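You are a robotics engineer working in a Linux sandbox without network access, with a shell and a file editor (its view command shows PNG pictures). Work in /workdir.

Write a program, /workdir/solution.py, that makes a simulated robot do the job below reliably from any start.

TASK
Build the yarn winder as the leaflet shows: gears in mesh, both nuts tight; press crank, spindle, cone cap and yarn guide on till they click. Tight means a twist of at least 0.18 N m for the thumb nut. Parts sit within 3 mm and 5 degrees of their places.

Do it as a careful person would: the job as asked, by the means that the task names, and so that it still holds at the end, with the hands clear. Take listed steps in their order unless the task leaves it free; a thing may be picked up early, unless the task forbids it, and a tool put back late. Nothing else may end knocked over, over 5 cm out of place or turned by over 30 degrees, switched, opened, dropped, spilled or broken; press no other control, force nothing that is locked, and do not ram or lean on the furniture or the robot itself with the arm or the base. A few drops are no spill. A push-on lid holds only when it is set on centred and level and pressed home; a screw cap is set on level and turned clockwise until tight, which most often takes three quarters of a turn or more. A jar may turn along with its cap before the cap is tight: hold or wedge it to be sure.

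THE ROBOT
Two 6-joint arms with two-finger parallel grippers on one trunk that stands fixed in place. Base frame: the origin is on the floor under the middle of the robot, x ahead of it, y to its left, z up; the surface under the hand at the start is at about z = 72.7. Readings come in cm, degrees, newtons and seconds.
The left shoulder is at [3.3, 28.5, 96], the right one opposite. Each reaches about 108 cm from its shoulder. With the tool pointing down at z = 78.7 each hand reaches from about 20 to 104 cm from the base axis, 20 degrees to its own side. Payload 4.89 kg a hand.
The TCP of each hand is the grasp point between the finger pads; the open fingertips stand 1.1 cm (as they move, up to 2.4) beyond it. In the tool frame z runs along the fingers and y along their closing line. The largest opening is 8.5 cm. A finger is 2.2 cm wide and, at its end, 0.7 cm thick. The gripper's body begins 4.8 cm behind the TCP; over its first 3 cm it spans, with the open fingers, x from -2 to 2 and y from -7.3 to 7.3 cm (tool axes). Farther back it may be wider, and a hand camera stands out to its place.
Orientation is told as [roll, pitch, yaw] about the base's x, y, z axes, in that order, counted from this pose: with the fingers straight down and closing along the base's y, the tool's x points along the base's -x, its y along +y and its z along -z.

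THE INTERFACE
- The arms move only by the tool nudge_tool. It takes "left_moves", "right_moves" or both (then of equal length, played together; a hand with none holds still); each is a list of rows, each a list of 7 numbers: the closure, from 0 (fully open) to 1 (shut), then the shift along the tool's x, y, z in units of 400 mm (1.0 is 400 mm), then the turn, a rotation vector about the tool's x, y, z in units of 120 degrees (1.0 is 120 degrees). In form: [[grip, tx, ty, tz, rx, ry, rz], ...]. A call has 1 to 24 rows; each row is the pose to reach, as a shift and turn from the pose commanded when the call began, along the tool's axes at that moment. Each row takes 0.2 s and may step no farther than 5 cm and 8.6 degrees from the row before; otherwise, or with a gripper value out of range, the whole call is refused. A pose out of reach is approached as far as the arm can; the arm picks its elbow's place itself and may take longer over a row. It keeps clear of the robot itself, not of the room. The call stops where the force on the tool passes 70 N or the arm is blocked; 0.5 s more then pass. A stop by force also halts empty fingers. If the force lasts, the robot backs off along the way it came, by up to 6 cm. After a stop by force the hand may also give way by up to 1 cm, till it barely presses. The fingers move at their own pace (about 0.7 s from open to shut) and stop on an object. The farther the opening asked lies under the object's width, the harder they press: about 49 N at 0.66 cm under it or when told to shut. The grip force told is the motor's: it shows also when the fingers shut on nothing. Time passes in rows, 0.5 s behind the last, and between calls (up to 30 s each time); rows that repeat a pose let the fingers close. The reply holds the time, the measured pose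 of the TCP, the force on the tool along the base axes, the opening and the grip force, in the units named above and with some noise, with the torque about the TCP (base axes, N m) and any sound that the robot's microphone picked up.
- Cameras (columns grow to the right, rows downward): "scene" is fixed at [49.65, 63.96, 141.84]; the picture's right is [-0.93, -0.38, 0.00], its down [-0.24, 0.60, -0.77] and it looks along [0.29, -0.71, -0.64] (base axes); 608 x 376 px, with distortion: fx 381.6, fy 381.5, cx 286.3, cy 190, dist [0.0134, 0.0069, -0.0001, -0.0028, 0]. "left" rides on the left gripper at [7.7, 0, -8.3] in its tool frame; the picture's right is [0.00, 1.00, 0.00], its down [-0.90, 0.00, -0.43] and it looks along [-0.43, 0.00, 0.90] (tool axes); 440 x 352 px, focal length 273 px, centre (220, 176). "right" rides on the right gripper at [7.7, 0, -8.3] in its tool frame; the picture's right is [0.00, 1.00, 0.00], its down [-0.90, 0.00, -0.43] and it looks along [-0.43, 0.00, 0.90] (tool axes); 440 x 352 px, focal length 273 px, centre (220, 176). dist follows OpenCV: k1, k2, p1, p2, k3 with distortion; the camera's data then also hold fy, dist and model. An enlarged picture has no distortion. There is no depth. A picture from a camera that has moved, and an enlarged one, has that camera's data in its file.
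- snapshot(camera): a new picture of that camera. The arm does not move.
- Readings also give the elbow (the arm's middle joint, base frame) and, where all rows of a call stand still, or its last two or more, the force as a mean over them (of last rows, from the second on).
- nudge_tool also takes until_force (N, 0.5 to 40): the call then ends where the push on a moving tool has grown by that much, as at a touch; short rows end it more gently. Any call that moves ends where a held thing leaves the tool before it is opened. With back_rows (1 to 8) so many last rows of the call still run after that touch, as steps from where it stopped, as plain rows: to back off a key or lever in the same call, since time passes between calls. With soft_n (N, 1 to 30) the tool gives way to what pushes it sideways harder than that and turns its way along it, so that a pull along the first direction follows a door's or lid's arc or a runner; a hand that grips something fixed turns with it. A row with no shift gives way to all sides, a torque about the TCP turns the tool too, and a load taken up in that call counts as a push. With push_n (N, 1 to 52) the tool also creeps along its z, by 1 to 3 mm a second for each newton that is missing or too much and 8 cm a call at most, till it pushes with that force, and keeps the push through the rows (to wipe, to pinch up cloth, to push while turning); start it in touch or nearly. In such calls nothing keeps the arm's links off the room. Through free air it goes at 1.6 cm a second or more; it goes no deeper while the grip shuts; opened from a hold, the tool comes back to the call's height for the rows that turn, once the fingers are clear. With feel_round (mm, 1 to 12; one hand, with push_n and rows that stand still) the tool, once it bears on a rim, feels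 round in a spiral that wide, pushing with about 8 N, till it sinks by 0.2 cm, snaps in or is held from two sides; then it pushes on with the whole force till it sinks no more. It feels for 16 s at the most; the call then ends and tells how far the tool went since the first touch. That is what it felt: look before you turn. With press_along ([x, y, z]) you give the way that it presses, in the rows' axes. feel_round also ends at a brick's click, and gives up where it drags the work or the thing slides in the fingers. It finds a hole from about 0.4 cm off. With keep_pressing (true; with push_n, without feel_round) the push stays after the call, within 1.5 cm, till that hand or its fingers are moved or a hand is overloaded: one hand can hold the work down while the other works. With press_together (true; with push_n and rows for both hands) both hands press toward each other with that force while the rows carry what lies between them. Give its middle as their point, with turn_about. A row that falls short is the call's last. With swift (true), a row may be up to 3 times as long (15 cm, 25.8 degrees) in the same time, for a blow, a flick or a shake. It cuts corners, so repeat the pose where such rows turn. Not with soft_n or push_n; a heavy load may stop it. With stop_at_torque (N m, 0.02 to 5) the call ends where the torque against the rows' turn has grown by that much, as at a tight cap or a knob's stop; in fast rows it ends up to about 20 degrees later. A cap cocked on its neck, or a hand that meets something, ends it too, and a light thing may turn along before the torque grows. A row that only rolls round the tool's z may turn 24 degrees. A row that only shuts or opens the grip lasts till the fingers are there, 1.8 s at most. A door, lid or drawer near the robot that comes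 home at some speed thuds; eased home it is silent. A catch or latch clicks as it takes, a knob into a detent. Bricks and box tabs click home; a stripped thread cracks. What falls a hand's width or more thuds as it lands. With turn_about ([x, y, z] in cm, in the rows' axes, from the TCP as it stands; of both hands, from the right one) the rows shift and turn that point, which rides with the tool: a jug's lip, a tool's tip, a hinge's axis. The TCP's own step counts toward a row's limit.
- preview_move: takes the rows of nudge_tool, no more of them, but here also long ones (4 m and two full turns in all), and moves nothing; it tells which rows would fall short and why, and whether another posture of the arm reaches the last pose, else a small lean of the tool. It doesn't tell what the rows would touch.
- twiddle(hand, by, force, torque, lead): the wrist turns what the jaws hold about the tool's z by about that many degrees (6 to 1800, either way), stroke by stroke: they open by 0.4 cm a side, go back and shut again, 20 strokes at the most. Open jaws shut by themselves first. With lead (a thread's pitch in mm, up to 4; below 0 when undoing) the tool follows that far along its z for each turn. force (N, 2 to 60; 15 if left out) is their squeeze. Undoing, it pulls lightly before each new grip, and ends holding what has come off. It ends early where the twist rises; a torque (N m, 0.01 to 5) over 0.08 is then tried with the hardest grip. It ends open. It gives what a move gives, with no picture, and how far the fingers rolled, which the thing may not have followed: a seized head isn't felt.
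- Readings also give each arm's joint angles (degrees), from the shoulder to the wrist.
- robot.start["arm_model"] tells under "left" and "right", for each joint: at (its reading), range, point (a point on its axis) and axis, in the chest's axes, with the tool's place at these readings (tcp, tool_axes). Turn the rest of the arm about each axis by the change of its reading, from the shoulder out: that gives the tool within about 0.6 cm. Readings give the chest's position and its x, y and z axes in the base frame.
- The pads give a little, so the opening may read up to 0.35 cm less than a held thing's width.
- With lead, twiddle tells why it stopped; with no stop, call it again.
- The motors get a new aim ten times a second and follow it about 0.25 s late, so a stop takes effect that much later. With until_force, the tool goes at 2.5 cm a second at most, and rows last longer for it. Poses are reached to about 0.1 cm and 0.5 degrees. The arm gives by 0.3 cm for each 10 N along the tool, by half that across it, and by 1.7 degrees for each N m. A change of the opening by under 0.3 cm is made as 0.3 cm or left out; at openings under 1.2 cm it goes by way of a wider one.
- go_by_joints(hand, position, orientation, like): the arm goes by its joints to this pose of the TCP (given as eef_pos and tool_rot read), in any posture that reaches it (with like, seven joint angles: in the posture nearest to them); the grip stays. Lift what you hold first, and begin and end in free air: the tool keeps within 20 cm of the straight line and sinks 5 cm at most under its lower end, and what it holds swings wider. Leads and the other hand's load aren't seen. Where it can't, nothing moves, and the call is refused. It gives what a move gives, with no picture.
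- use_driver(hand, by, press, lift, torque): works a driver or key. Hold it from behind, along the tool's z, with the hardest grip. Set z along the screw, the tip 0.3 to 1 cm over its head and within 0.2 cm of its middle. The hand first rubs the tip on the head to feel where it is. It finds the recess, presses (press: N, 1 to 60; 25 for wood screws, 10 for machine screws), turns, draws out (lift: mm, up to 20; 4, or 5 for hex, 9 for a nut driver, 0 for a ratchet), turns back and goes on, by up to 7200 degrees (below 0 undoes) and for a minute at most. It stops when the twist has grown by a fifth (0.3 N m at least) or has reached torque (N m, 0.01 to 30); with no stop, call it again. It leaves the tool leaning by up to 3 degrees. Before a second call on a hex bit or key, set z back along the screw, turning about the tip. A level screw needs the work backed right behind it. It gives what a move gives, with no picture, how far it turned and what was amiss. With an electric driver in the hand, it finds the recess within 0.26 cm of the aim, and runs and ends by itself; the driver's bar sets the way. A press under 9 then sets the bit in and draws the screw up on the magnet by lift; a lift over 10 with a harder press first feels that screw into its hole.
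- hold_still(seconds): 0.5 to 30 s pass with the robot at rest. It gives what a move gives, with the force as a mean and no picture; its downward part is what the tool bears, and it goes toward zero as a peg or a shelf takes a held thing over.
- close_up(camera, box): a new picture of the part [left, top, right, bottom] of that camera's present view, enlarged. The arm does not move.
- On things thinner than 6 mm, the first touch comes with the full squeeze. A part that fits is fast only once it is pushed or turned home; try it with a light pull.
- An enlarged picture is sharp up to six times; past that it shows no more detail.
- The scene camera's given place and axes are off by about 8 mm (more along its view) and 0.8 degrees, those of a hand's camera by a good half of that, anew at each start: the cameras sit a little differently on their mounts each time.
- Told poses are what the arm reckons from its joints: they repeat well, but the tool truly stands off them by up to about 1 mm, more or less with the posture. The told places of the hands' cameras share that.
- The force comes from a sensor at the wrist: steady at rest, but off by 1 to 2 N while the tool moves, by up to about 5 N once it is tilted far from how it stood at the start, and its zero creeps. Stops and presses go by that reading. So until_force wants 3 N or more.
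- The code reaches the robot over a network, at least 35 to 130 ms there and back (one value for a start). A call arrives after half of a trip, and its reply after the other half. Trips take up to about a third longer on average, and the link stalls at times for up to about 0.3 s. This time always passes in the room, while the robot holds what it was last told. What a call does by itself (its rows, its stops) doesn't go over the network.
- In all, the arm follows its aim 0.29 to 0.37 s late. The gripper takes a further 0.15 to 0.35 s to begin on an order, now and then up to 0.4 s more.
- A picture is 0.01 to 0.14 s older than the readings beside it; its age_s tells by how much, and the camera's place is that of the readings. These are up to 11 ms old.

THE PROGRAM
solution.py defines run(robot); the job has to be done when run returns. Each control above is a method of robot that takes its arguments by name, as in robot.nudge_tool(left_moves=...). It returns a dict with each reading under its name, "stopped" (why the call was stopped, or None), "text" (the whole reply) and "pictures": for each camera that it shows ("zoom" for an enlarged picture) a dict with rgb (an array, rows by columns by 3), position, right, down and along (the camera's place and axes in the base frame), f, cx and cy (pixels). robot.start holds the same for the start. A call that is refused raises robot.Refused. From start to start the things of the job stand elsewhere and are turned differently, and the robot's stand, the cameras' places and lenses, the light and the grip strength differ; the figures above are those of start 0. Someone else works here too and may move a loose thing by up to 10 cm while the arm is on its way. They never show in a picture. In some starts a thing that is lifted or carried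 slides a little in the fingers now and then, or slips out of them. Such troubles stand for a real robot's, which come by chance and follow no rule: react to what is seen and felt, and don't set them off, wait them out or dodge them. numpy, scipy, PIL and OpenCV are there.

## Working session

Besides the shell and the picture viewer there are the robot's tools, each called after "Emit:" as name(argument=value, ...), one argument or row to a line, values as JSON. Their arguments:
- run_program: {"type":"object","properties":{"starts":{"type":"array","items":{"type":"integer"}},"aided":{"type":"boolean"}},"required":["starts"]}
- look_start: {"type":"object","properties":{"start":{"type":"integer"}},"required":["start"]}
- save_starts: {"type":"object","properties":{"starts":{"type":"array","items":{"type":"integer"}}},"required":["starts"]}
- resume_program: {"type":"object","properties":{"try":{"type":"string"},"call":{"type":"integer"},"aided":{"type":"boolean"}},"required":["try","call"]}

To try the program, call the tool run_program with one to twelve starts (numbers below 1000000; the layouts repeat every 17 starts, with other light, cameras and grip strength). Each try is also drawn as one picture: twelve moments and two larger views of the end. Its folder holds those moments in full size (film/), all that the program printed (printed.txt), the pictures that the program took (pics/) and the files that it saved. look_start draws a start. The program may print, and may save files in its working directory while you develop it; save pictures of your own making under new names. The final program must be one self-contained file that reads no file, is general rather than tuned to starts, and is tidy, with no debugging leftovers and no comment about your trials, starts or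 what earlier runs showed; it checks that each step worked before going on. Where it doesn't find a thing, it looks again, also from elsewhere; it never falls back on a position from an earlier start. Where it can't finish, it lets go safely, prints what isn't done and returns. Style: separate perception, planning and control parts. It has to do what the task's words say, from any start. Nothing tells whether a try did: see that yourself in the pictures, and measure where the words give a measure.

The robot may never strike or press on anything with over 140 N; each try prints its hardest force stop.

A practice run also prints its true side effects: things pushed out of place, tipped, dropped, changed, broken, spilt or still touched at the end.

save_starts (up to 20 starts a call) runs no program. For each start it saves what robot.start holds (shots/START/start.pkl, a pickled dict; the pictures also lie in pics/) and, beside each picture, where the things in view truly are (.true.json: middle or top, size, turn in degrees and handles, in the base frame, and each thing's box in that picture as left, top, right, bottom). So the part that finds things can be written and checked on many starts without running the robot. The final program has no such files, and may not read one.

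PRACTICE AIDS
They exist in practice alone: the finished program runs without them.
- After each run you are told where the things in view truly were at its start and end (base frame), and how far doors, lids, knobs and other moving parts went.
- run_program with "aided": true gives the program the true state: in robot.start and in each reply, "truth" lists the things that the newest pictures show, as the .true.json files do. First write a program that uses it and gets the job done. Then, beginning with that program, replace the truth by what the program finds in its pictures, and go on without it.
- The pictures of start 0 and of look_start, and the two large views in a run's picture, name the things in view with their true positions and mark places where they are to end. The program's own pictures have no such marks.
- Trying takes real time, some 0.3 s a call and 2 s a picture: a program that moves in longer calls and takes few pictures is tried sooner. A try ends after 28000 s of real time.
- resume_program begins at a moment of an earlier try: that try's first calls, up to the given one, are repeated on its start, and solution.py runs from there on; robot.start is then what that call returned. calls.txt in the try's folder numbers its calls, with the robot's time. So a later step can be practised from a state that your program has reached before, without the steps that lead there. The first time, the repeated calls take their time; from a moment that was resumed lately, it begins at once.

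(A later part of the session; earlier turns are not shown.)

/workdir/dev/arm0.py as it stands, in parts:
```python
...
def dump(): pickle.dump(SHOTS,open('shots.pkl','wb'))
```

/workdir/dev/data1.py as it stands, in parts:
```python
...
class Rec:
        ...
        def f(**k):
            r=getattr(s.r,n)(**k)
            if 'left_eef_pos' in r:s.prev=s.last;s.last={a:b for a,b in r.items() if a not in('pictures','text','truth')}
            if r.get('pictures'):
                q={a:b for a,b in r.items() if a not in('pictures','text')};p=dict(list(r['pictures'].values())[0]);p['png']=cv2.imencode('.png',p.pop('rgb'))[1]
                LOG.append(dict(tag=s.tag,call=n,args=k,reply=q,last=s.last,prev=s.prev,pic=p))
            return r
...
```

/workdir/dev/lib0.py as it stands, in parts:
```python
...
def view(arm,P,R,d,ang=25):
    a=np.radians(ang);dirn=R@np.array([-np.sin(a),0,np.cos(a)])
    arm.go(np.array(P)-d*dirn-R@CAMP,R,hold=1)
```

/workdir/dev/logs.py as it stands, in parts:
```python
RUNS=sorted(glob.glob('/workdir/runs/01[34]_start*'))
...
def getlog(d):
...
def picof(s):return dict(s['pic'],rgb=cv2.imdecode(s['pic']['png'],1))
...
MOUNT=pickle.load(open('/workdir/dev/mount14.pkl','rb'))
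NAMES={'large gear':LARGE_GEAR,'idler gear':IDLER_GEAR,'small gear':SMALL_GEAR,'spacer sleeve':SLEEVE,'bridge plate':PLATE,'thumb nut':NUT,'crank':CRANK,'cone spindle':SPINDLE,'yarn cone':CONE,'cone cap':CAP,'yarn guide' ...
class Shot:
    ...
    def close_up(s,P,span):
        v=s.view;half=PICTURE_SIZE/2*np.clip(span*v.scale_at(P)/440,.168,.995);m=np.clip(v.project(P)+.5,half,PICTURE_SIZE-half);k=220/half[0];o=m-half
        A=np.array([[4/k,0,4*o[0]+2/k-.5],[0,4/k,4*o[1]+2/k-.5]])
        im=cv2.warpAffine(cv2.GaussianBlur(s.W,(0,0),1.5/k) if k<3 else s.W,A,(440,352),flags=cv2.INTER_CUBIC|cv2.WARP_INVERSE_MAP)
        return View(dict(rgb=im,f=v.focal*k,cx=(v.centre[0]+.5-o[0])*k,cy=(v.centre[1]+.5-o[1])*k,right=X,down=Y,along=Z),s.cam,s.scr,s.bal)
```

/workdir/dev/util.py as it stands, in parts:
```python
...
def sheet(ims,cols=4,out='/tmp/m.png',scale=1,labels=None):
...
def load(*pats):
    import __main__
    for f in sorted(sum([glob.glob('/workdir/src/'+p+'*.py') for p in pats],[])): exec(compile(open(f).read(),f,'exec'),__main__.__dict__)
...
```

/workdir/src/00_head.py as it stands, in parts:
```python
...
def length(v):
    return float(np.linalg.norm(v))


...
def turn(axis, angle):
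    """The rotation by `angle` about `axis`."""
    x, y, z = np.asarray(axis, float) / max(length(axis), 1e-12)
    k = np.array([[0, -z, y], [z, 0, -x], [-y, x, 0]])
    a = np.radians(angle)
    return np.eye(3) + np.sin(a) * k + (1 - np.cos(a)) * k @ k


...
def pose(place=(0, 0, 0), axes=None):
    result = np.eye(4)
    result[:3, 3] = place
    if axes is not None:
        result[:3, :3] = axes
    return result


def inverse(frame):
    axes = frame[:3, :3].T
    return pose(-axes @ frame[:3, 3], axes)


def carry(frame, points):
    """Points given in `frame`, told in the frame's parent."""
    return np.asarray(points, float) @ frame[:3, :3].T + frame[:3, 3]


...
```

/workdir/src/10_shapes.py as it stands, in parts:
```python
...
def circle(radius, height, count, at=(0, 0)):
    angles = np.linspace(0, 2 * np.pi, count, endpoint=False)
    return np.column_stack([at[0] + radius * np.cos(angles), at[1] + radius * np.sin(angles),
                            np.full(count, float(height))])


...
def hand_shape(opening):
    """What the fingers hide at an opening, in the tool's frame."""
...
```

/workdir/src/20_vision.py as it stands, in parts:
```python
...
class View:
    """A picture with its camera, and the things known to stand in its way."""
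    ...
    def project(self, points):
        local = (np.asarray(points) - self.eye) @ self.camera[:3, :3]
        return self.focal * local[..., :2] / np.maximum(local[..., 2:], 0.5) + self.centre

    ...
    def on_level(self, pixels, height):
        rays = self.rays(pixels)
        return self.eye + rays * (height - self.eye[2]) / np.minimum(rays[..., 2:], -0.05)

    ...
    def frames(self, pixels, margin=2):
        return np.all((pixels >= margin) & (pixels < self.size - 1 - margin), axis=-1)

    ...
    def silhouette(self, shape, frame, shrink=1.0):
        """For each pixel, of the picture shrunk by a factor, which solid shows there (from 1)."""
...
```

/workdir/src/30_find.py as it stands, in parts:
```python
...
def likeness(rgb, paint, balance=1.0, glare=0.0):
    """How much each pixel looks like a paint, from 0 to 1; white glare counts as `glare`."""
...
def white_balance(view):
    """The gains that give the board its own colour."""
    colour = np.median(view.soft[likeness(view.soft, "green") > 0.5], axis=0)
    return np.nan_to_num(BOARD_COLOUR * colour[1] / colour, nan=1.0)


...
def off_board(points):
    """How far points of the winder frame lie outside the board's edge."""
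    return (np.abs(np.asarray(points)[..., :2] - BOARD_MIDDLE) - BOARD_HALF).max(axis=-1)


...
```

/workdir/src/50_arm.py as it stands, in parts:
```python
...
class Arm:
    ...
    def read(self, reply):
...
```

```bash
cd /workdir && cat dev/util.py dev/logs.py dev/data1.py; echo ------; cat /tmp/a.py; echo -----; cat dev/exp0.py dev/arm0.py; cat lay.py dev/mont.py dev/dims.py
```

```text
import pickle,numpy as np,cv2,sys,glob,time
sys.path.insert(0,"/workdir")
import os
if os.path.exists("/tmp/m.png"): os.remove("/tmp/m.png")
np.set_printoptions(suppress=True,linewidth=170,precision=3)
def sheet(ims,cols=4,out='/tmp/m.png',scale=1,labels=None):
    ims=[cv2.resize(np.ascontiguousarray(i),None,fx=scale,fy=scale,interpolation=cv2.INTER_AREA if scale<1 else cv2.INTER_LINEAR) for i in ims]
    ims=[np.dstack([i]*3) if i.ndim==2 else i for i in ims]
    h=max(i.shape[0] for i in ims);w=max(i.shape[1] for i in ims)
    W=np.zeros((h*((len(ims)+cols-1)//cols),w*min(cols,len(ims)),3),np.uint8)
    for k,i in enumerate(ims):
        i=i.astype(np.uint8).copy()
        if labels is not None:cv2.putText(i,str(labels[k]),(2,12),0,.45,(255,0,255),1)
        W[h*(k//cols):h*(k//cols)+i.shape[0],w*(k%cols):w*(k%cols)+i.shape[1]]=i
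    cv2.imwrite(out,W[...,::-1])
def load(*pats):
    import __main__
    for f in sorted(sum([glob.glob('/workdir/src/'+p+'*.py') for p in pats],[])): exec(compile(open(f).read(),f,'exec'),__main__.__dict__)
def draw(view,shape,frame,k=1,im=None,col=(0,255,255)):
    im=cv2.resize(view.rgb,None,fx=k,fy=k,interpolation=cv2.INTER_CUBIC) if im is None else im
    for p in view.outline(shape,frame)[1]:
        x,y=((p+.5)*k-.5).round().astype(int);im[y:y+2,x:x+2]=col
    return im
RUNS=sorted(glob.glob('/workdir/runs/01[34]_start*'))
def toolof(r,side):return pose(r[side+'_eef_pos'],Rotation.from_euler('xyz',r[side+'_tool_rot'],degrees=True).as_matrix()@downward(0))
def getlog(d):
    B,L=pickle.load(open(d+'/log.pkl','rb'));T={}
    for s in L:
        s['side']=s['args']['camera'];s['tool']=toolof(s['last'],s['side']);s['open']=s['last'][s['side']+'_opening']
        for t in s['reply'].get('truth',[]):
            if 'centre' in t:T.setdefault((t['name'],*[round(c) for c in t['centre']]),t)
    U=[]
    for t in T.values():
        if not any(u['name']==t['name'] and length(np.subtract(u['centre'],t['centre']))<1 for u in U):U.append(t)
    return B,L,U
def picof(s):return dict(s['pic'],rgb=cv2.imdecode(s['pic']['png'],1))
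def viewof(s,C=None):return View(picof(s),C,[(hand_shape(s['open']),s['tool'])])
MOUNT=pickle.load(open('/workdir/dev/mount14.pkl','rb'))
NAMES={'large gear':LARGE_GEAR,'idler gear':IDLER_GEAR,'small gear':SMALL_GEAR,'spacer sleeve':SLEEVE,'bridge plate':PLATE,'thumb nut':NUT,'crank':CRANK,'cone spindle':SPINDLE,'yarn cone':CONE,'cone cap':CAP,'yarn guide':BLOCK}
class Shot:
    def __init__(s,d,L,i):
        o=L[i];s.cam=o['tool']@MOUNT[d,o['side']];s.scr=[(hand_shape(o['open']),o['tool'])];s.view=View(picof(o),s.cam,s.scr);s.bal=s.view.balance=white_balance(s.view)
        W=cv2.resize(s.view.rgb,None,fx=4,fy=4,interpolation=cv2.INTER_CUBIC)
        for k in range(12):
            t=picof(L[i+1+k])['rgb'].astype(np.float32);r=W[352*(k//4):352*(k//4+1),440*(k%4):440*(k%4+1)]
            g=(cv2.blur(r.astype(np.float32),(121,121))+1)/(cv2.blur(t,(121,121))+1);r[:]=np.where(t>250,t,t*g).clip(0,255)
        s.W=W
    def close_up(s,P,span):
        v=s.view;half=PICTURE_SIZE/2*np.clip(span*v.scale_at(P)/440,.168,.995);m=np.clip(v.project(P)+.5,half,PICTURE_SIZE-half);k=220/half[0];o=m-half
        A=np.array([[4/k,0,4*o[0]+2/k-.5],[0,4/k,4*o[1]+2/k-.5]])
        im=cv2.warpAffine(cv2.GaussianBlur(s.W,(0,0),1.5/k) if k<3 else s.W,A,(440,352),flags=cv2.INTER_CUBIC|cv2.WARP_INVERSE_MAP)
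        return View(dict(rgb=im,f=v.focal*k,cx=(v.centre[0]+.5-o[0])*k,cy=(v.centre[1]+.5-o[1])*k,right=X,down=Y,along=Z),s.cam,s.scr,s.bal)
import pickle,time
TABLE_HEIGHT=72.7;BOARD_HALF=(39,17.5);BOARD_MIDDLE=(0,-1.5)
LOG=[]
class Rec:
    def __init__(s,r):s.r=r;s.start=r.start;s.tag='';s.last=None
    def __getattr__(s,n):
        def f(**k):
            r=getattr(s.r,n)(**k)
            if 'left_eef_pos' in r:s.prev=s.last;s.last={a:b for a,b in r.items() if a not in('pictures','text','truth')}
            if r.get('pictures'):
                q={a:b for a,b in r.items() if a not in('pictures','text')};p=dict(list(r['pictures'].values())[0]);p['png']=cv2.imencode('.png',p.pop('rgb'))[1]
                LOG.append(dict(tag=s.tag,call=n,args=k,reply=q,last=s.last,prev=s.prev,pic=p))
            return r
        return f
def route(side,A,T,step=4.5):
    r0,r1=posture(side,A)[1],posture(side,T)[1]
    n=max(1,int(np.ceil(length(T[:3,3]-A[:3,3])/step)))
    while True:
        P=[tool_pose(side,A[:3,3]+(T[:3,3]-A[:3,3])*t,unit(A[:3,2]*(1-t)+T[:3,2]*t),r0+(r1-r0)*t) for t in np.linspace(0,1,n+1)]
        if max(np.degrees(length(motion_of(inverse(a)@b)[3:])) for a,b in zip(P,P[1:]))<7.6:return P[1:]
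        n+=1
def lookout(side,P,d,rel=0,ang=14):
    out=bearing(P-SHOULDER[side])
    for extra,lean in sorted(itertools.product((0,6,12,20,30,40),(0,10,20,30,40)),key=lambda c:c[0]/8+c[1]/10):
        R=turn(heading(out-90),lean)@downward(rel if rel==0 else out+rel)
        T=pose(P-(d+extra)*(R@turn(Y,-ang)@Z)-R@CAMERA_MOUNT[:3,3],R)
        if reachable(side,T):return T
def run(robot):
  robot=Rec(robot);t0=time.time()
  try:
    q,B=guess_winder([View(robot.start['pictures'][c]) for c in('left','right')])
    A={s:Arm(robot,s) for s in SHOULDER}
    def go(a,T):
        r=a.play(route(a.side,a.tool,T)+[T])
        if r:print('stopped',r)
        a.read(robot.hold_still(seconds=.5))
    for side,other,sg in(('left','right',-1),('right','left',1)):
        go(A[other],pose([42,sg*52,103],downward(0)));a=A[side]
        for rel,d in((0,26),(95,28),(-95,28),(0,38)):
            T=lookout(side,carry(B,[0,0,3]),d,rel,20 if rel else 14)
            if T is None:print('no lookout',side,rel);continue
            go(a,T);robot.tag='base';a.close_up(carry(B,[0,0,3]),38)
            for x in(-7,7):robot.tag='half';a.close_up(carry(B,[x,0,3]),21)
            robot.tag='plate';a.close_up(carry(B,[0,11.5,2]),31)
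        pts=[(sg*33,-11),(sg*33,11)]+([(0,11),(0,-11)] if B[1,3]*sg<0 else [])
        for p in pts:
            T=lookout(side,carry(B,[*p,0]),40)
            if T is None:print('no lookout',side,p);continue
            go(a,T);robot.tag='survey';a.snapshot();robot.tag='tile'
            for j in range(3):
                for i in range(4):robot.close_up(camera=side,box=[110*i,88*j,110*i+110,88*j+88])
        go(a,lookout(side,carry(B,[sg*24,-10,0]),22))
        for op in(8.5,2.2):
            a.set_jaws(op);robot.tag='pad'
            for s in(-1,1):a.close_up(carry(a.tool,[0.4,s*(op/2+.4),fingertip(op)-1.2]),6)
    print(time.time()-t0,robot.last['time_s'],LOG[-1]['reply'].keys())
  finally:
    pickle.dump((B,LOG),open('log.pkl','wb'))
------
exec(open('dev/util.py').read());load('0','1','2','3');exec(open('dev/logs.py').read())
cv2.setNumThreads(1);ims=[];lab=[];RES=[]
for d in [RUNS[int(i)] for i in sys.argv[1]]:
    B0,L,T=getlog(d);tb=[t for t in T if t['name']=='winder base'][0];B=pose(np.subtract(tb['centre'],[0,0,3.39]),turn(Z,tb['yaw']));t0=time.time();n=0
    for i,o in enumerate(L):
        if o['tag']!='survey':continue
        s=Shot(d,L,i);v=s.view
        g=carry(inverse(B),v.on_level(np.dstack(np.meshgrid(np.arange(440),np.arange(352))),B[2,3]+1))
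        area=(off_board(g)<14)&(g[...,1]>-24)&(cv2.dilate(v.silhouette(*s.scr[0]),np.ones((25,25)))==0);area[255:]=0;area[:8]=0;area[:,:8]=0;area[:,-8:]=0
        for name,part in NAMES.items():
            for px in blobs(v,part,6.5,area,3):
                P=v.on_level(px,B[2,3]+1);c=s.close_up(P,1.9*part.size+4);fl=B[2,3]-(.8 if off_board(carry(inverse(B),P))>0.5 else 0)
                t1=time.time();f=recognise(part,c,P,fl,tb['yaw']);n+=1;mid=carry(f.frame,part.middle)
                t=min([t for t in T if t['name']==name],key=lambda t:length(mid-t['centre']))
                RES.append(dict(run=d[-2:],i=i,name=name,err=length(mid-t['centre']),near=length((P-t['centre'])[:2])<part.size*.5+1,tilt=angle_between(f.frame[:3,2],Z),t=t,score=f.score,sup=f.support,count=f.count,dt=time.time()-t1,at=carry(inverse(B),mid),im=cv2.resize(draw(c,part.shape,f.frame),(220,176),interpolation=cv2.INTER_AREA)))
    print(d,n,time.time()-t0)
pickle.dump(RES,open('/tmp/res%s.pkl'%sys.argv[1][0],'wb'))
-----
np.set_printoptions(suppress=True,precision=3,linewidth=150)
CAL={'left':small_motion(np.r_[0.223,-0.077,-0.042,np.radians([-0.365,-0.336,0.084])]),'right':small_motion(np.r_[-0.045,-0.136,-0.134,np.radians([0.224,0.011,-0.02])])}
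B=pose([71.668,-3.24,73.0],turn(Z,-93.16))
def look(A,P,span,tag=''):
    r=zoom(A,P,span,tag);return View(r['pictures']['zoom'],CAL[A.side],[(hand_shape(A.open),A.tool)])
def settle(A,T,verbose=False):
    A.go(T,hold=1)
    for i in range(2):
        e=motion_of(inverse(T)@A.tool)
        if length(e[:3])<.07:break
        A.rows([T,T])
def save(v,sh,F,name):
    im=v.rgb.copy()
    for x,y in v.outline(sh,F)[1].round().astype(int):im[y,x]=(0,255,255)
    cv2.imwrite(name+'.png',im[...,::-1])
def pick(A,n,F,h,w,yaw,lean=0):
    sh=SH[n];R=downward(yaw,lean)
    T=pose(carry(F,[0,0,h])-fingertip(w)*R[:,2],R)
    A.g=max(0,1-(w+2)/8.5)
    A.go(pose(np.r_[A.tool[:2,3],max(A.tool[2,3],88)],A.tool[:3,:3]))
    A.go(pose(np.r_[T[:2,3],max(88,T[2,3]+10)],R),hold=1)
    v=look(A,carry(F,sh.corners.mean(0)),1.5*np.ptp(sh.corners,axis=0).max()+2,n)
    sp=(1,1,.01,.1,.1,3)
    f=fit_edges(sh,slide_into_place(sh,F,[v],.3,sp),[v],.1,sp);print(n,'table',f.support,motion_of(inverse(F)@f.frame));F=f.frame
    T=pose(carry(F,[0,0,h])-fingertip(w)*R[:,2],R)
    settle(A,shifted(T,2*Z));settle(A,T,True);G=inverse(A.tool)@F
    A.grip(1-(w-.6)/8.5);A.say('grip')
    A.go(shifted(T,2*Z),step=.5);A.say('lift');A.go(shifted(T,11*Z),hold=1)
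    return inhand(A,n,G)
def inhand(A,n,G):
    sh=SH[n];F=A.tool@G
    v=look(A,carry(F,sh.corners.mean(0)),1.3*np.ptp(sh.corners,axis=0).max()+1,'hand '+n)
    sp=(.15,.15,.08,1,1,4)
    f=fit_edges(sh,slide_into_place(sh,F,[v],.3,sp),[v],.1,sp);G2=inverse(A.tool)@f.frame
    print(n,'hand',f.support,G2[:3,3],G2[:3,3]-G[:3,3],np.degrees(G2[:2,2]),np.degrees(motion_of(inverse(G)@G2)[5]));save(v,sh,f.frame,'hand_%s_%d'%(n,A.r['time_s']))
    return G2
def insert(A,n,G,goal,entry,force=8,release=True):
    T=goal@inverse(G)
    A.go(pose(np.r_[T[:2,3],A.tool[2,3]],T[:3,:3]))
    settle(A,shifted(T,(entry+.4)*Z),True);A.say('over')
    for dz in (entry-.6,-.3):
        r=A.go(shifted(A.tool,(T[2,3]+dz-A.tool[2,3])*Z),step=.2,until_force=force);A.say('down');print('   left',A.tool[:3,3]-T[:3,3])
        if r['stopped']:break
    if release:
        A.grip(1-(A.open+1.2)/8.5);A.go(shifted(A.tool,8*Z),hold=1)
        v=look(A,carry(goal,[0,0,1]),14,'done '+n);save(v,SH[n],goal,'done_%s_%d'%(n,A.r['time_s']))
def at(x,z,yaw):return pose(carry(B,[x,0,z]),turn(Z,yaw))
def spin(G,yaw): return bearing((downward(yaw)@G[:3,:3])[:,0])
def near(y,want,per):return y+wrap(want-y,per)
def up(x,y,yaw,z=73.02):return pose([x,y,z],turn(Z,yaw))

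def tr(A,n):
    r=A.robot.snapshot(camera=A.side);print('   TRUTH',[(t['centre'],t['yaw'],t['tilt'],{k:v for k,v in t.items() if k not in('name','centre','size','yaw','tilt','box','foot_top_z')}) for t in r['truth'] if t['name']==n])
def nuth(L,x):
    F=at(x,5.3,0);v=look(L,carry(F,[0,0,1]),6);sh=SH['thumb nut'];sp=(.03,.03,.5,.1,.1,.1)
    f=fit_edges(sh,slide_into_place(sh,F,[v],.6,sp),[v],.1,sp,F);print('   nut',f.support,carry(inverse(B),f.frame[:3,3]))
def stroke(L,T,a0,a1,op,st=23,dz=0,**kw):
    rows=[];A=L.tool
    def add(g,a,z):
        m=motion_of(inverse(T@pose(axes=turn(Z,a0)))@T@pose([0,0,z],turn(Z,a)));rows.append([g,0,0,z/40,0,0,(a-a0)/120])
    n=int(np.ceil((a1-a0)/st));gc=1-op/8.5;go=1-3.5/8.5
    for a in np.linspace(a0,a1,n+1):add(gc,a,0)
    n=int(np.ceil((a1-a0)/23))
    for a in np.linspace(a1,a0,n+1):add(go,a,dz)
    return L.take(L.robot.nudge_tool(**{L.side+'_moves':[[float(x) for x in r] for r in rows]},**kw))

CRANK=np.array([[0.661475, -0.097169, 0.743646, 57.928586], [0.735565, -0.109338, -0.668573, 14.845198], [0.146273, 0.989244, -0.00085, 74.612508], [0.0, 0.0, 0.0, 1.0]])

def press(A,n,G,goal,entry,maxf=45):
    T=goal@inverse(G)
    z=max(A.tool[2,3],T[2,3]+entry+2)
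    A.go(pose(np.r_[A.tool[:2,3],z],A.tool[:3,:3]))
    A.go(pose(np.r_[T[:2,3],z],T[:3,:3]))
    settle(A,shifted(T,(entry+.4)*Z));A.g=1
    r=A.go(shifted(A.tool,(T[2,3]-.8-A.tool[2,3])*Z),step=.2,until_force=4);A.say('touch');print('   left',A.tool[:3,3]-T[:3,3])
    for i in range(16):
        r=A.rows([shifted(A.tool,-.2*Z)]);print('   p',A.tool[:3,3]-T[:3,3],A.F,A.M,A.extra(),r.get('sound'))
        if A.F[2]>maxf or r['stopped'] or 'snap' in r['text']:print([k for k in r if not k.startswith(('left','right'))]);break
    A.go(shifted(A.tool,A.F[2]*.03*Z),step=.5);A.say('relax');tr(A,n)
    A.grip(1-(A.open+1.5)/8.5);A.go(A.tool@pose([0,0,-8]),hold=1)
    v=look(A,carry(goal,[0,0,2]),14,'done '+n);save(v,SH[n],goal,'done_%s_%d'%(n,A.r['time_s']));tr(A,n)
import pickle,time
class Arm:
    def __init__(s,robot,side):
        s.robot,s.side=robot,side;s.take(robot.start);s.g=0
    def take(s,r):
        s.r=r;s.tool=pose(r[s.side+'_eef_pos'],Rotation.from_euler('xyz',r[s.side+'_tool_rot'],degrees=True).as_matrix()@np.diag([-1.,1,-1]))
        s.F=np.array(r[s.side+'_wrist_force']);s.M=np.array(r[s.side+'_moment']);s.open=r[s.side+'_opening']
        return r
    def rows(s,P,**kw):
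        rows=[]
        for T in P:
            m=motion_of(inverse(s.tool)@T);rows.append([float(x) for x in(s.g,*(m[:3]/40),*(np.degrees(m[3:])/120))])
        r=s.take(s.robot.nudge_tool(**{s.side+'_moves':rows},**kw))
        return r
    def extra(s):
        return [l for l in s.r['text'].split('\n') if not l.startswith(('left_','right_','chest','time_s','left joints','right joints'))]
    def say(s,tag=''):
        print(tag,s.r['time_s'],s.tool[:3,3].round(2),s.r[s.side+'_tool_rot'],'F',s.F,'M',s.M,'op',s.open,s.r[s.side+'_grasp_force'],[x[:70] if 'row' in x[:18] else x for x in s.extra()])
    def go(s,T,step=4,hold=0,**kw):
        assert reachable(s.side,T,.2),posture(s.side,T)
        while True:
            A=s.tool;r0,r1=posture(s.side,A)[1],posture(s.side,T)[1]
            n=max(1,int(np.ceil(length(T[:3,3]-A[:3,3])/step)))
            while True:
                P=[tool_pose(s.side,A[:3,3]+(T[:3,3]-A[:3,3])*t,unit(A[:3,2]*(1-t)+T[:3,2]*t),r0+(r1-r0)*t) for t in np.linspace(0,1,n+1)]
                if max(np.degrees(length(motion_of(inverse(a)@b)[3:])) for a,b in zip(P,P[1:]))<8.3:break
                n+=1
            P=P[1:]+P[-1:]*hold
            r=s.rows(P[:24],**kw)
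            if False: pass
            if len(P)<=24 or r['stopped']:return r
    def grip(s,g):
        s.g=g;return s.rows([s.tool])
SHOTS=[]
def zoom(arm,P,span,tag):
    v=carry(inverse(arm.tool@CAMERA_MOUNT),P)
    u=v[:2]/v[2]*273.4+[220,176];w=min(219,max(37,span/v[2]*273.4/2));h=w*.8
    u=np.clip(u,[w,h],[440-w,352-h])
    r=arm.robot.close_up(camera=arm.side,box=[float(x) for x in(u[0]-w,u[1]-h,u[0]+w,u[1]+h)])
    SHOTS.append(dict(tag=tag,side=arm.side,pic=r['pictures']['zoom'],tool=arm.tool.copy(),open=arm.open,truth=r.get('truth'),q=arm.r[arm.side+'_joint angles']))
    return r
def viewpose(P,R,d,ang=20):
    a=np.radians(ang);dirn=R@np.array([-np.sin(a),0,np.cos(a)])
    return pose(np.array(P)-d*dirn-R@CAMERA_MOUNT[:3,3],R)
def dump(): pickle.dump(SHOTS,open('shots.pkl','wb'))
import json,pickle,numpy as np
from PIL import Image
def truth(s):
    d={}
    for c in ('scene','left','right'):
        for t in json.load(open(f'shots/{s}/pics/000_{c}.true.json'))['things']:
            d[(t['name'],tuple(t['centre']))]=t
    return list(d.values())
if __name__=='__main__':
  names={}
  for s in range(17):
    T=truth(s)
    b=[t for t in T if t['name']=='bridge plate'][0]
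    a=np.radians(b['yaw']);R=np.array([[np.cos(a),np.sin(a)],[-np.sin(a),np.cos(a)]])
    for t in [t for t in T if 'size' in t]:
        l=R@(np.array(t['centre'][:2])-b['centre'][:2])+[0,11.5]
        names.setdefault(t['name'],[]).append((s,t['centre'],np.round(l,1).tolist(),t['size'],t['yaw'],t['tilt'],round(t['foot_top_z'][0]-b['foot_top_z'][0]+1.2,1)))
    st=pickle.load(open(f'shots/{s}/start.pkl','rb'))
    print(s,st['left_eef_pos'],st['right_eef_pos'],st['chest position'],st['pictures']['scene']['position'],st['pictures']['left']['f'],st['pictures']['right']['f'],st['pictures']['left']['rgb'].shape)
  for n,v in names.items():
    print(n, v[0][3], len(v))
    if len(v)<10: continue
    for x in v: print('   ',x[0],x[1],x[2],x[3] if x[3]!=v[0][3] else '',*x[4:])
  ims=[Image.open(f'shots/{s}/pics/000_scene.png') for s in range(17)]
  for k in range(2):
    W=Image.new('RGB',(608*3,376*3))
    for i,im in enumerate(ims[k*9:k*9+9]): W.paste(im,(608*(i%3),376*(i//3)))
    W.save(f'/tmp/sc{k}.png')
import sys
from PIL import Image, ImageDraw
def mont(files,out,cols=4,rot=False,scale=1):
    ims=[Image.open(f).convert('RGB') for f in files]
    if rot: ims=[i.rotate(180) for i in ims]
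    if scale!=1: ims=[i.resize((int(i.width*scale),int(i.height*scale)),Image.LANCZOS) for i in ims]
    w=max(i.width for i in ims);h=max(i.height for i in ims)
    W=Image.new('RGB',(w*min(cols,len(ims)),h*((len(ims)+cols-1)//cols)))
    for k,i in enumerate(ims):
        ImageDraw.Draw(i).text((2,2),files[k].split('/')[-1],fill=(255,0,255))
        W.paste(i,(w*(k%cols),h*(k//cols)))
    W.save(out)
if __name__=='__main__':
    a=sys.argv[1:];cols=4;rot=False;sc=1
    while a[0].startswith('-'):
        o=a.pop(0)
        if o=='-r':rot=True
        if o=='-c':cols=int(a.pop(0))
        if o=='-s':sc=float(a.pop(0))
    mont(a,'/tmp/m.png',cols,rot,sc)
def sharp(sh,L):
    t=[]
    for v,F in L:
        own,px,nn=v.outline(sh,F)
        if len(own)<5:continue
        g=np.linalg.norm(v.sample((px+nn*.8)[None])-v.sample((px-nn*.8)[None]),axis=2)[0];t.append(g/(g+25))
    return np.concatenate(t).mean()
def tune(mk,P,groups,spread,steps=(.15,.08,.04,.02),fixed=()):
    """groups: [views, frame]"""
    for it,st in enumerate(steps):
        sh=mk(**P);L=[];sup=[]
        for g in groups:
            f=fit_edges(sh,g[1],g[0],.08,spread);g[1]=f.frame;sup.append(f.support)
            for v in g[0]:
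                d=fit_edges(sh,g[1],[v],.05,(.04,.04,.04,.03,.03,.03)).frame[:3,3]-g[1][:3,3];ray=unit(g[1][:3,3]-v.eye)
                L.append((v,shifted(g[1],d-ray*(d@ray))))
        for k,x in P.items():
            if k in fixed:continue
            c=x+np.linspace(-1,1,9)*st*(.3 if abs(x)<.35 else 100 if abs(x)>15 else 1)
            P[k]=round(float(c[np.argmax([sharp(mk(**{**P,k:y}),L) for y in c])]),3)
    print(np.round(np.mean(sup),3),P);return P
```

```bash
cd /workdir && python - <<'E'
s=open('dev/util.py').read()
s=s.replace('if os.path.exists("/tmp/m.png"): os.remove("/tmp/m.png")','os.system("rm -f /tmp/m.png")')
open('dev/util.py','w').write(s)
E
cp /tmp/a.py dev/dettest.py
export OMP_NUM_THREADS=1 OPENBLAS_NUM_THREADS=1; (python dev/dettest.py 0123 & python dev/dettest.py 4567; wait)
```

```text
/workdir/runs/013_start21 163 50.58566641807556
/workdir/runs/014_start18 164 54.241756200790405
/workdir/runs/014_start19 165 51.54603457450867
/workdir/runs/014_start20 163 59.17549419403076
/workdir/runs/014_start23 168 62.83609199523926
/workdir/runs/014_start26 165 48.577940940856934
/workdir/runs/014_start28 165 66.23555397987366
/workdir/runs/014_start33 163 62.96732950210571
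```

```bash
cd /workdir && cat > /tmp/b.py <<'E'
exec(open('dev/util.py').read())
R=pickle.load(open('/tmp/res0.pkl','rb'))+pickle.load(open('/tmp/res4.pkl','rb'))
names=list(dict.fromkeys(r['name'] for r in R))
bad=[]
for n in names:
    rs=[r for r in R if r['name']==n]
    true={}
    for r in rs:
        if r['near']: true.setdefault((r['run'],tuple(np.round(r['t']['centre']))),[]).append(r)
    best=[max(v,key=lambda r:r['score']) for v in true.values()]
    fal=sorted([r for r in rs if not r['near'] and r['err']>3],key=lambda r:-r['score'])[:4]
    print(n,len(best))
    print('   T',' '.join('%s:%.2f(e%.1f,%d/%d)'%(r['run'],r['score'],r['err'],r['tilt'],r['t']['tilt']) for r in best))
    print('   F',' '.join('%s:%.2f'%(r['run'],r['score']) for r in fal))
    bad+=[r for r in best if r['score']<.62 or abs(r['tilt']-r['t']['tilt'])>8]+[r for r in fal if r['score']>.5]
print(len(bad))
sheet([r['im'] for r in bad[:48]],8,labels=['%s %s %.2f %s'%(r['run'],r['name'][:9],r['score'],'T' if r['near'] else 'F') for r in bad])
E
python /tmp/b.py
```

```text
large gear 8
   T 21:0.89(e0.2,0/0) 18:0.93(e0.3,0/0) 19:0.84(e0.2,0/0) 20:0.87(e0.2,0/0) 23:0.90(e0.2,0/0) 26:0.92(e0.3,0/0) 28:0.72(e0.4,0/0) 33:0.88(e0.2,0/0)
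   F 28:0.65 23:0.61 20:0.54 20:0.48
idler gear 7
   T 21:0.71(e0.2,0/0) 18:0.72(e0.1,2/0) 19:0.77(e0.2,0/0) 20:0.79(e0.1,0/0) 23:0.88(e0.3,0/0) 26:0.87(e0.7,178/0) 28:0.84(e0.3,0/0)
   F 21:0.81 19:0.70 28:0.69 28:0.69
small gear 8
   T 21:0.70(e0.3,64/65) 18:0.84(e0.3,0/0) 19:0.82(e0.3,0/0) 20:0.85(e0.2,0/0) 23:0.84(e0.1,0/0) 26:0.83(e0.2,1/0) 28:0.86(e0.3,0/0) 33:0.77(e0.1,0/0)
   F 
spacer sleeve 10
   T 21:0.74(e1.0,0/0) 21:0.82(e0.2,0/0) 19:0.90(e0.2,1/0) 20:0.92(e0.2,1/0) 23:0.89(e0.3,0/0) 26:0.94(e0.2,0/0) 28:0.90(e0.4,1/0) 28:0.95(e0.2,1/0) 33:0.80(e0.8,0/0) 33:0.85(e0.2,1/0)
   F 28:0.74 21:0.70 21:0.70 28:0.70
bridge plate 8
   T 21:0.84(e0.5,3/0) 18:0.54(e10.1,27/0) 19:0.65(e10.2,40/0) 20:0.83(e0.2,10/0) 23:0.92(e0.2,0/0) 26:0.83(e0.2,0/0) 28:0.66(e1.1,5/0) 33:0.53(e19.5,5/0)
   F 18:0.85 26:0.82 33:0.74 26:0.68
thumb nut 15
   T 21:0.70(e0.7,1/0) 18:0.81(e0.3,0/0) 18:0.84(e0.1,0/0) 19:0.79(e0.6,1/0) 19:0.80(e0.1,1/0) 20:0.80(e0.3,4/0) 20:0.73(e0.3,1/0) 23:0.79(e0.2,0/0) 23:0.73(e0.4,1/0) 26:0.87(e0.3,2/0) 26:0.81(e0.3,0/0) 28:0.84(e0.1,0/0) 28:0.70(e0.6,3/0) 33:0.73(e0.2,0/0) 33:0.71(e0.6,1/0)
   F 21:0.65 20:0.64 20:0.64 20:0.61
crank 8
   T 21:0.74(e0.3,93/90) 18:0.74(e0.4,90/90) 19:0.77(e0.6,90/90) 20:0.69(e0.5,93/95) 23:0.71(e0.5,91/93) 26:0.73(e0.4,89/90) 28:0.62(e0.7,86/90) 33:0.60(e0.4,89/89)
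   F 26:0.68 21:0.68 28:0.64 18:0.64
cone spindle 8
   T 21:0.75(e0.5,0/0) 18:0.78(e0.1,90/91) 19:0.75(e0.1,106/106) 20:0.83(e0.2,106/106) 23:0.82(e0.2,106/106) 26:0.76(e0.1,106/106) 28:0.85(e0.1,106/106) 33:0.69(e0.3,106/106)
   F 23:0.54 23:0.48 23:0.47 33:0.44
cone cap 8
   T 21:0.29(e0.9,13/0) 18:0.89(e0.1,0/0) 19:0.92(e0.2,0/0) 20:0.60(e1.2,174/180) 23:0.88(e0.6,0/0) 26:0.83(e0.3,0/0) 28:0.66(e0.9,175/180) 33:0.81(e0.1,3/0)
   F 28:0.78 21:0.78 23:0.77 33:0.77
yarn guide 8
   T 21:0.19(e14.7,7/0) 18:0.83(e0.8,0/0) 19:0.81(e0.5,0/0) 20:0.87(e0.3,0/0) 23:0.25(e1.7,3/0) 26:0.87(e0.3,2/0) 28:0.88(e0.5,2/0) 33:0.81(e0.5,1/0)
   F 18:0.44 21:0.40 20:0.40 20:0.38
yarn cone 8
   T 21:0.74(e0.1,16/16) 18:0.88(e0.2,0/0) 19:0.72(e0.2,0/0) 20:0.87(e0.3,0/0) 23:0.82(e0.1,14/15) 26:0.87(e0.2,0/0) 28:0.90(e0.1,0/0) 33:0.81(e0.2,0/0)
   F 33:0.56 33:0.53 23:0.50 23:0.49
40
```

View /tmp/m.png

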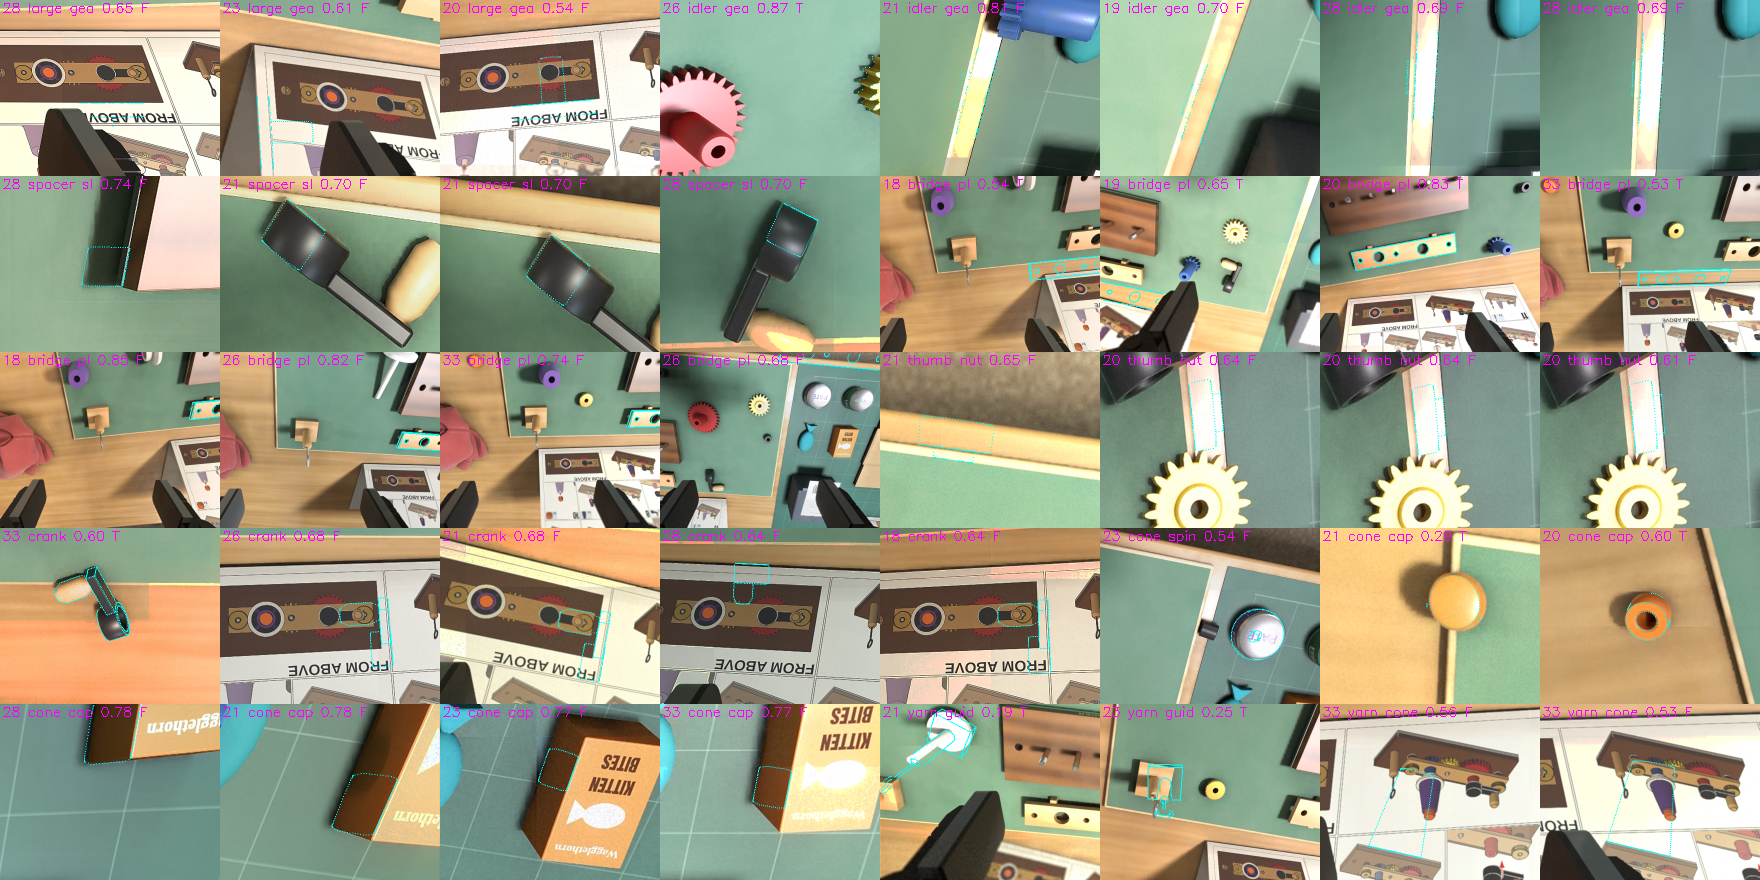

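```bash
cd /workdir && cat > /tmp/c.py <<'E'
exec(open('dev/util.py').read());load('0','1','2','3');exec(open('dev/logs.py').read())
R=pickle.load(open('/tmp/res0.pkl','rb'))+pickle.load(open('/tmp/res4.pkl','rb'))
ims=[];lab=[]
for d in RUNS:
    B0,L,T=getlog(d);tb=[t for t in T if t['name']=='winder base'][0];B=pose(np.subtract(tb['centre'],[0,0,3.39]),turn(Z,tb['yaw']))
    print(d[-2:],{n:sum(t['name']==n for t in T) for n in NAMES if sum(t['name']==n for t in T)!=(2 if n in('spacer sleeve','thumb nut') else 1)})
    for t in T:
        if t['name'] in NAMES and t['name'] not in('bridge plate',) and not any(r['run']==d[-2:] and r['near'] and r['t']['centre']==t['centre'] for r in R):
            print('  missing',t['name'],carry(inverse(B),t['centre']),t['tilt'])
            for i,o in enumerate(L):
                if o['tag']=='survey':
                    s=Shot(d,L,i);p=s.view.project(np.array(t['centre']))
                    if s.view.frames(p):
                        print('     ',i,p);ims.append(s.close_up(np.array(t['centre']),12).rgb);lab.append(d[-2:]+t['name'])
sheet(ims,5,labels=lab,scale=.6)
E
python /tmp/c.py
```

```text
21 {}
  missing thumb nut [ -2.409 -18.129   0.79 ] 0
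      101 [247.264  52.597]
18 {}
  missing spacer sleeve [-31.958  18.341  -0.01 ] 90
      16 [231.611 270.134]
      29 [216.846 161.185]
      55 [415.839 256.405]
  missing spacer sleeve [-41.789  -7.272   0.29 ] 0
      16 [285.356 129.456]
19 {}
  missing spacer sleeve [ -9.884 -19.469   0.99 ] 0
      101 [310.72  72.42]
20 {}
  missing spacer sleeve [-31.147  -6.185   0.99 ] 0
      16 [218.874 147.618]
23 {}
  missing spacer sleeve [-41.16  -13.046   0.19 ] 80
      16 [277.064 119.551]
26 {}
  missing spacer sleeve [-36.497  -2.753   0.99 ] 0
      16 [238.716 153.706]
28 {}
33 {}
  missing idler gear [-33.022 -12.426   0.89 ] 0
      16 [226.628 109.333]
```

View /tmp/m.png

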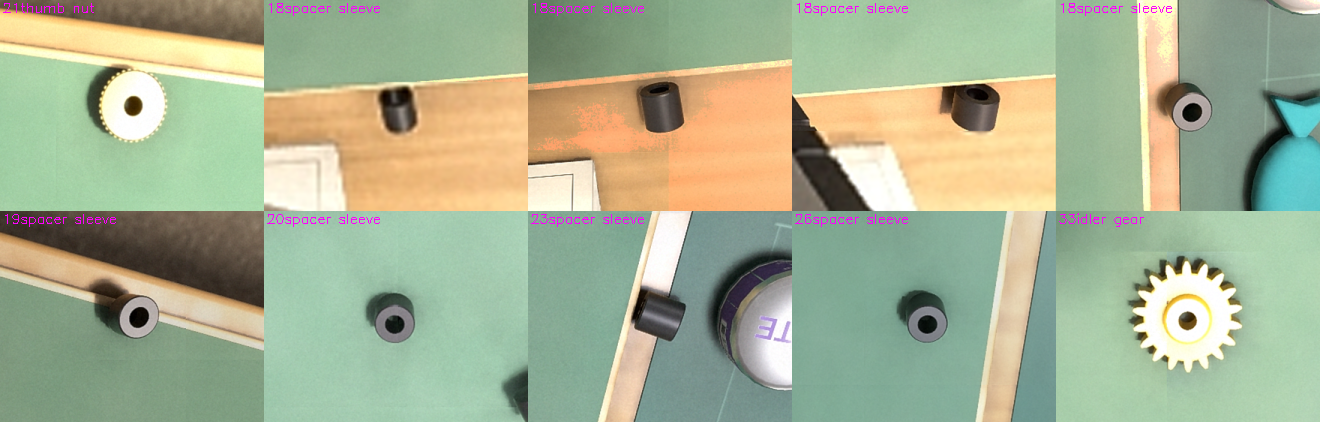

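```bash
cd /workdir && cat > /tmp/c.py <<'E'
exec(open('dev/util.py').read());load('0','1','2','3');exec(open('dev/logs.py').read())
GIRTH={LARGE_GEAR:3,IDLER_GEAR:2.1,SMALL_GEAR:1.5,SLEEVE:.9,NUT:1.4,CRANK:1.4,SPINDLE:2.2,CONE:2,CAP:1.1}
def blobs(view,part,scale,searched,count,c0=2.,m0=.15,rank=1,gl=.6,out=.5):
    radius=GIRTH[part]*scale
    match=likeness(view.soft,part.paint,view.balance,gl if part.size<6 else 0)
    inner=cv2.GaussianBlur(np.dstack([np.sqrt(view.soft),match]),(0,0),.45*radius)
    around=np.array([np.roll(inner,step.round().astype(int),(0,1)) for step in circle(2*radius,0,8)[:,:2]])
    contrast=np.sort(np.linalg.norm((around-inner)[...,:3],axis=-1),axis=0)[:3].mean(0)
    score=contrast/(contrast+c0)*(m0+np.maximum(0,inner[...,3]-out*around[...,3].mean(0)))*searched
    for _ in range(count):
        _,best,_,pixel=cv2.minMaxLoc(score)
        yield best,pixel
        cv2.circle(score,pixel,int((1+.3*part.size)*scale),0,-1)
D=[]
for d in RUNS:
    B0,L,T=getlog(d);tb=[t for t in T if t['name']=='winder base'][0];B=pose(np.subtract(tb['centre'],[0,0,3.39]),turn(Z,tb['yaw']))
    for i,o in enumerate(L):
        if o['tag']!='survey':continue
        v=View(picof(o),o['tool']@MOUNT[d,o['side']],[(hand_shape(o['open']),o['tool'])]);v.balance=white_balance(v)
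        g=carry(inverse(B),v.on_level(np.dstack(np.meshgrid(np.arange(440),np.arange(352))),B[2,3]+1))
        area=(off_board(g)<14)&(g[...,1]>-24)&(cv2.dilate(v.silhouette(*v.screens[0]),np.ones((25,25)))==0);area[255:]=0;area[:8]=0;area[:,:8]=0;area[:,-8:]=0
        area&=~((g[...,1]>21)&(np.abs(g[...,0]-2.5)<29))&~((np.abs(g[...,0])<14)&(np.abs(g[...,1])<5.5))
        D.append((d,v,area,T,B))
pickle.dump([(d,v.rgb,v.camera,v.focal,v.centre,a,T,B) for d,v,a,T,B in D],open('/tmp/surv.pkl','wb'))
for kw in (dict(),dict(c0=4),dict(m0=.3),dict(gl=.3)):
  print(kw)
  for name,part in NAMES.items():
    if part not in GIRTH:continue
    out=[]
    for d,v,area,T,B in D:
        bl=list(blobs(v,part,6.5,area,12,**kw))
        for t in T:
            p=v.project(np.array(t['centre']))
            if t['name']==name and v.frames(p,25) and area[int(p[1]),int(p[0])]:
                k=[(i,s) for i,(s,px) in enumerate(bl) if length(px-p)<6.5*(part.size*.4+.3)]
                out.append(k[0] if k else (99,0))
    print('  %-14s'%name,sorted(k for k,s in out),'%.2f'%min(s for k,s in out))
E
python /tmp/c.py
```

```text
{}
  large gear     [0, 0, 0, 0, 0, 0, 0, 0, 0, 0, 0, 0, 0] 0.29
  idler gear     [0, 0, 0, 0, 0, 1, 1, 2, 2, 2, 3, 5] 0.22
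  small gear     [0, 0, 0, 0, 0, 0, 0, 0, 0, 0, 0, 0, 0, 0] 0.55
  spacer sleeve  [0, 0, 0, 0, 0, 0, 0, 0, 0, 0, 0, 0, 0, 1, 1, 1, 1, 1, 1, 1, 1, 1, 1, 2, 2, 2, 2, 7, 10] 0.38
  thumb nut      [0, 0, 0, 0, 0, 0, 0, 0, 0, 0, 0, 0, 0, 0, 0, 0, 0, 0, 1, 1, 1, 1, 1, 1, 1, 1, 1, 1, 3, 3, 5, 6] 0.20
  crank          [0, 0, 0, 0, 0, 1, 1, 1, 2, 2, 3, 4, 7, 99] 0.00
  cone spindle   [0, 0, 0, 0, 0, 0, 0, 0, 0, 0, 0, 0, 0, 0, 0, 2, 2, 3] 0.32
  yarn cone      [0, 0, 0, 0, 0, 0, 0, 0, 0, 0, 0] 0.58
  cone cap       [0, 0, 0, 0, 0, 0, 1, 99] 0.00
{'c0': 4}
  large gear     [0, 0, 0, 0, 0, 0, 0, 0, 0, 0, 0, 0, 0] 0.19
  idler gear     [0, 0, 0, 0, 1, 1, 1, 2, 2, 2, 3, 3] 0.15
  small gear     [0, 0, 0, 0, 0, 0, 0, 0, 0, 0, 0, 0, 0, 0] 0.38
  spacer sleeve  [0, 0, 0, 0, 0, 0, 0, 0, 0, 0, 0, 0, 0, 0, 1, 1, 1, 1, 1, 1, 1, 1, 1, 2, 2, 2, 2, 6, 11] 0.27
  thumb nut      [0, 0, 0, 0, 0, 0, 0, 0, 0, 0, 0, 0, 0, 0, 0, 0, 0, 1, 1, 1, 1, 1, 1, 1, 1, 1, 1, 2, 3, 3, 5, 5] 0.14
  crank          [0, 0, 0, 0, 0, 0, 0, 1, 1, 2, 2, 3, 7, 99] 0.00
  cone spindle   [0, 0, 0, 0, 0, 0, 0, 0, 0, 0, 0, 0, 0, 1, 1, 2, 2, 3] 0.22
  yarn cone      [0, 0, 0, 0, 0, 0, 0, 0, 0, 0, 0] 0.40
  cone cap       [0, 0, 0, 0, 0, 0, 1, 99] 0.00
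{'m0': 0.3}
  large gear     [0, 0, 0, 0, 0, 0, 0, 0, 0, 0, 0, 0, 0] 0.36
  idler gear     [0, 0, 0, 0, 0, 1, 1, 2, 2, 2, 3, 3] 0.30
  small gear     [0, 0, 0, 0, 0, 0, 0, 0, 0, 0, 0, 0, 0, 0] 0.64
  spacer sleeve  [0, 0, 0, 0, 0, 0, 0, 0, 0, 0, 0, 0, 0, 1, 1, 1, 1, 1, 1, 1, 1, 1, 1, 2, 2, 2, 2, 6, 99] 0.00
  thumb nut      [0, 0, 0, 0, 0, 0, 0, 0, 0, 0, 0, 0, 0, 0, 0, 0, 0, 0, 1, 1, 1, 1, 1, 1, 1, 1, 1, 1, 3, 3, 5, 5] 0.29
  crank          [0, 0, 0, 0, 0, 0, 1, 1, 1, 2, 3, 4, 7, 99] 0.00
  cone spindle   [0, 0, 0, 0, 0, 0, 0, 0, 0, 0, 0, 0, 0, 0, 1, 2, 2, 3] 0.40
  yarn cone      [0, 0, 0, 0, 0, 0, 0, 0, 0, 0, 0] 0.66
  cone cap       [0, 0, 0, 0, 0, 0, 1, 99] 0.00
{'gl': 0.3}
  large gear     [0, 0, 0, 0, 0, 0, 0, 0, 0, 0, 0, 0, 0] 0.29
  idler gear     [0, 0, 0, 0, 0, 0, 0, 1, 2, 2, 3, 3] 0.20
  small gear     [0, 0, 0, 0, 0, 0, 0, 0, 0, 0, 0, 0, 0, 0] 0.55
  spacer sleeve  [0, 0, 0, 0, 0, 0, 0, 0, 0, 0, 0, 0, 0, 1, 1, 1, 1, 1, 1, 1, 2, 2, 2, 2, 2, 3, 3, 6, 8] 0.38
  thumb nut      [0, 0, 0, 0, 0, 0, 0, 0, 0, 0, 0, 0, 0, 0, 0, 0, 0, 1, 1, 1, 1, 1, 1, 1, 1, 2, 4, 4, 6, 6, 7, 99] 0.00
  crank          [0, 0, 0, 0, 0, 1, 1, 1, 2, 2, 3, 4, 7, 99] 0.00
  cone spindle   [0, 0, 0, 0, 0, 0, 0, 0, 0, 0, 0, 0, 0, 0, 0, 2, 2, 3] 0.32
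  yarn cone      [0, 0, 0, 0, 0, 0, 0, 0, 0, 0, 0] 0.58
  cone cap       [0, 0, 0, 0, 0, 0, 1, 99] 0.00
```

```bash
cd /workdir && python - <<'E'
s=open('/tmp/c.py').read()
s=s[:s.index('for kw in')]
s+='''
ims=[];lab=[]
for name,part in NAMES.items():
    if part not in GIRTH:continue
    for d,v,area,T,B in D:
        bl=list(blobs(v,part,6.5,area,12))
        for t in T:
            p=v.project(np.array(t['centre']))
            if t['name']==name and v.frames(p,25) and area[int(p[1]),int(p[0])]:
                k=[(i,s) for i,(s,px) in enumerate(bl) if length(px-p)<6.5*(part.size*.4+.3)]
                if not k or k[0][0]>5:
                    im=v.rgb.copy();im[~area]//=2
                    for i,(s,px) in enumerate(bl):cv2.putText(im,str(i),(px[0]-4,px[1]+4),0,.35,(255,0,255))
                    cv2.circle(im,tuple(p.astype(int).tolist()),18,(255,0,0));ims.append(im[:270]);lab.append(d[-2:]+name);print(name,v.soft[int(p[1]),int(p[0])],v.balance)
sheet(ims,3,labels=lab,scale=1.4)
'''
open('/tmp/d.py','w').write(s)
E
python /tmp/d.py
```

```text
spacer sleeve [91.645 90.077 94.383] [1.032 1.    0.911]
spacer sleeve [17.709 17.285 18.03 ] [1.067 1.    0.896]
thumb nut [95.422 81.632 49.098] [0.98  1.    1.015]
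crank [109.265 140.195 111.632] [1.024 1.    0.968]
crank [ 93.825 112.866  91.853] [1.008 1.    1.018]
cone cap [253.435 203.021 108.815] [0.998 1.    1.044]
```

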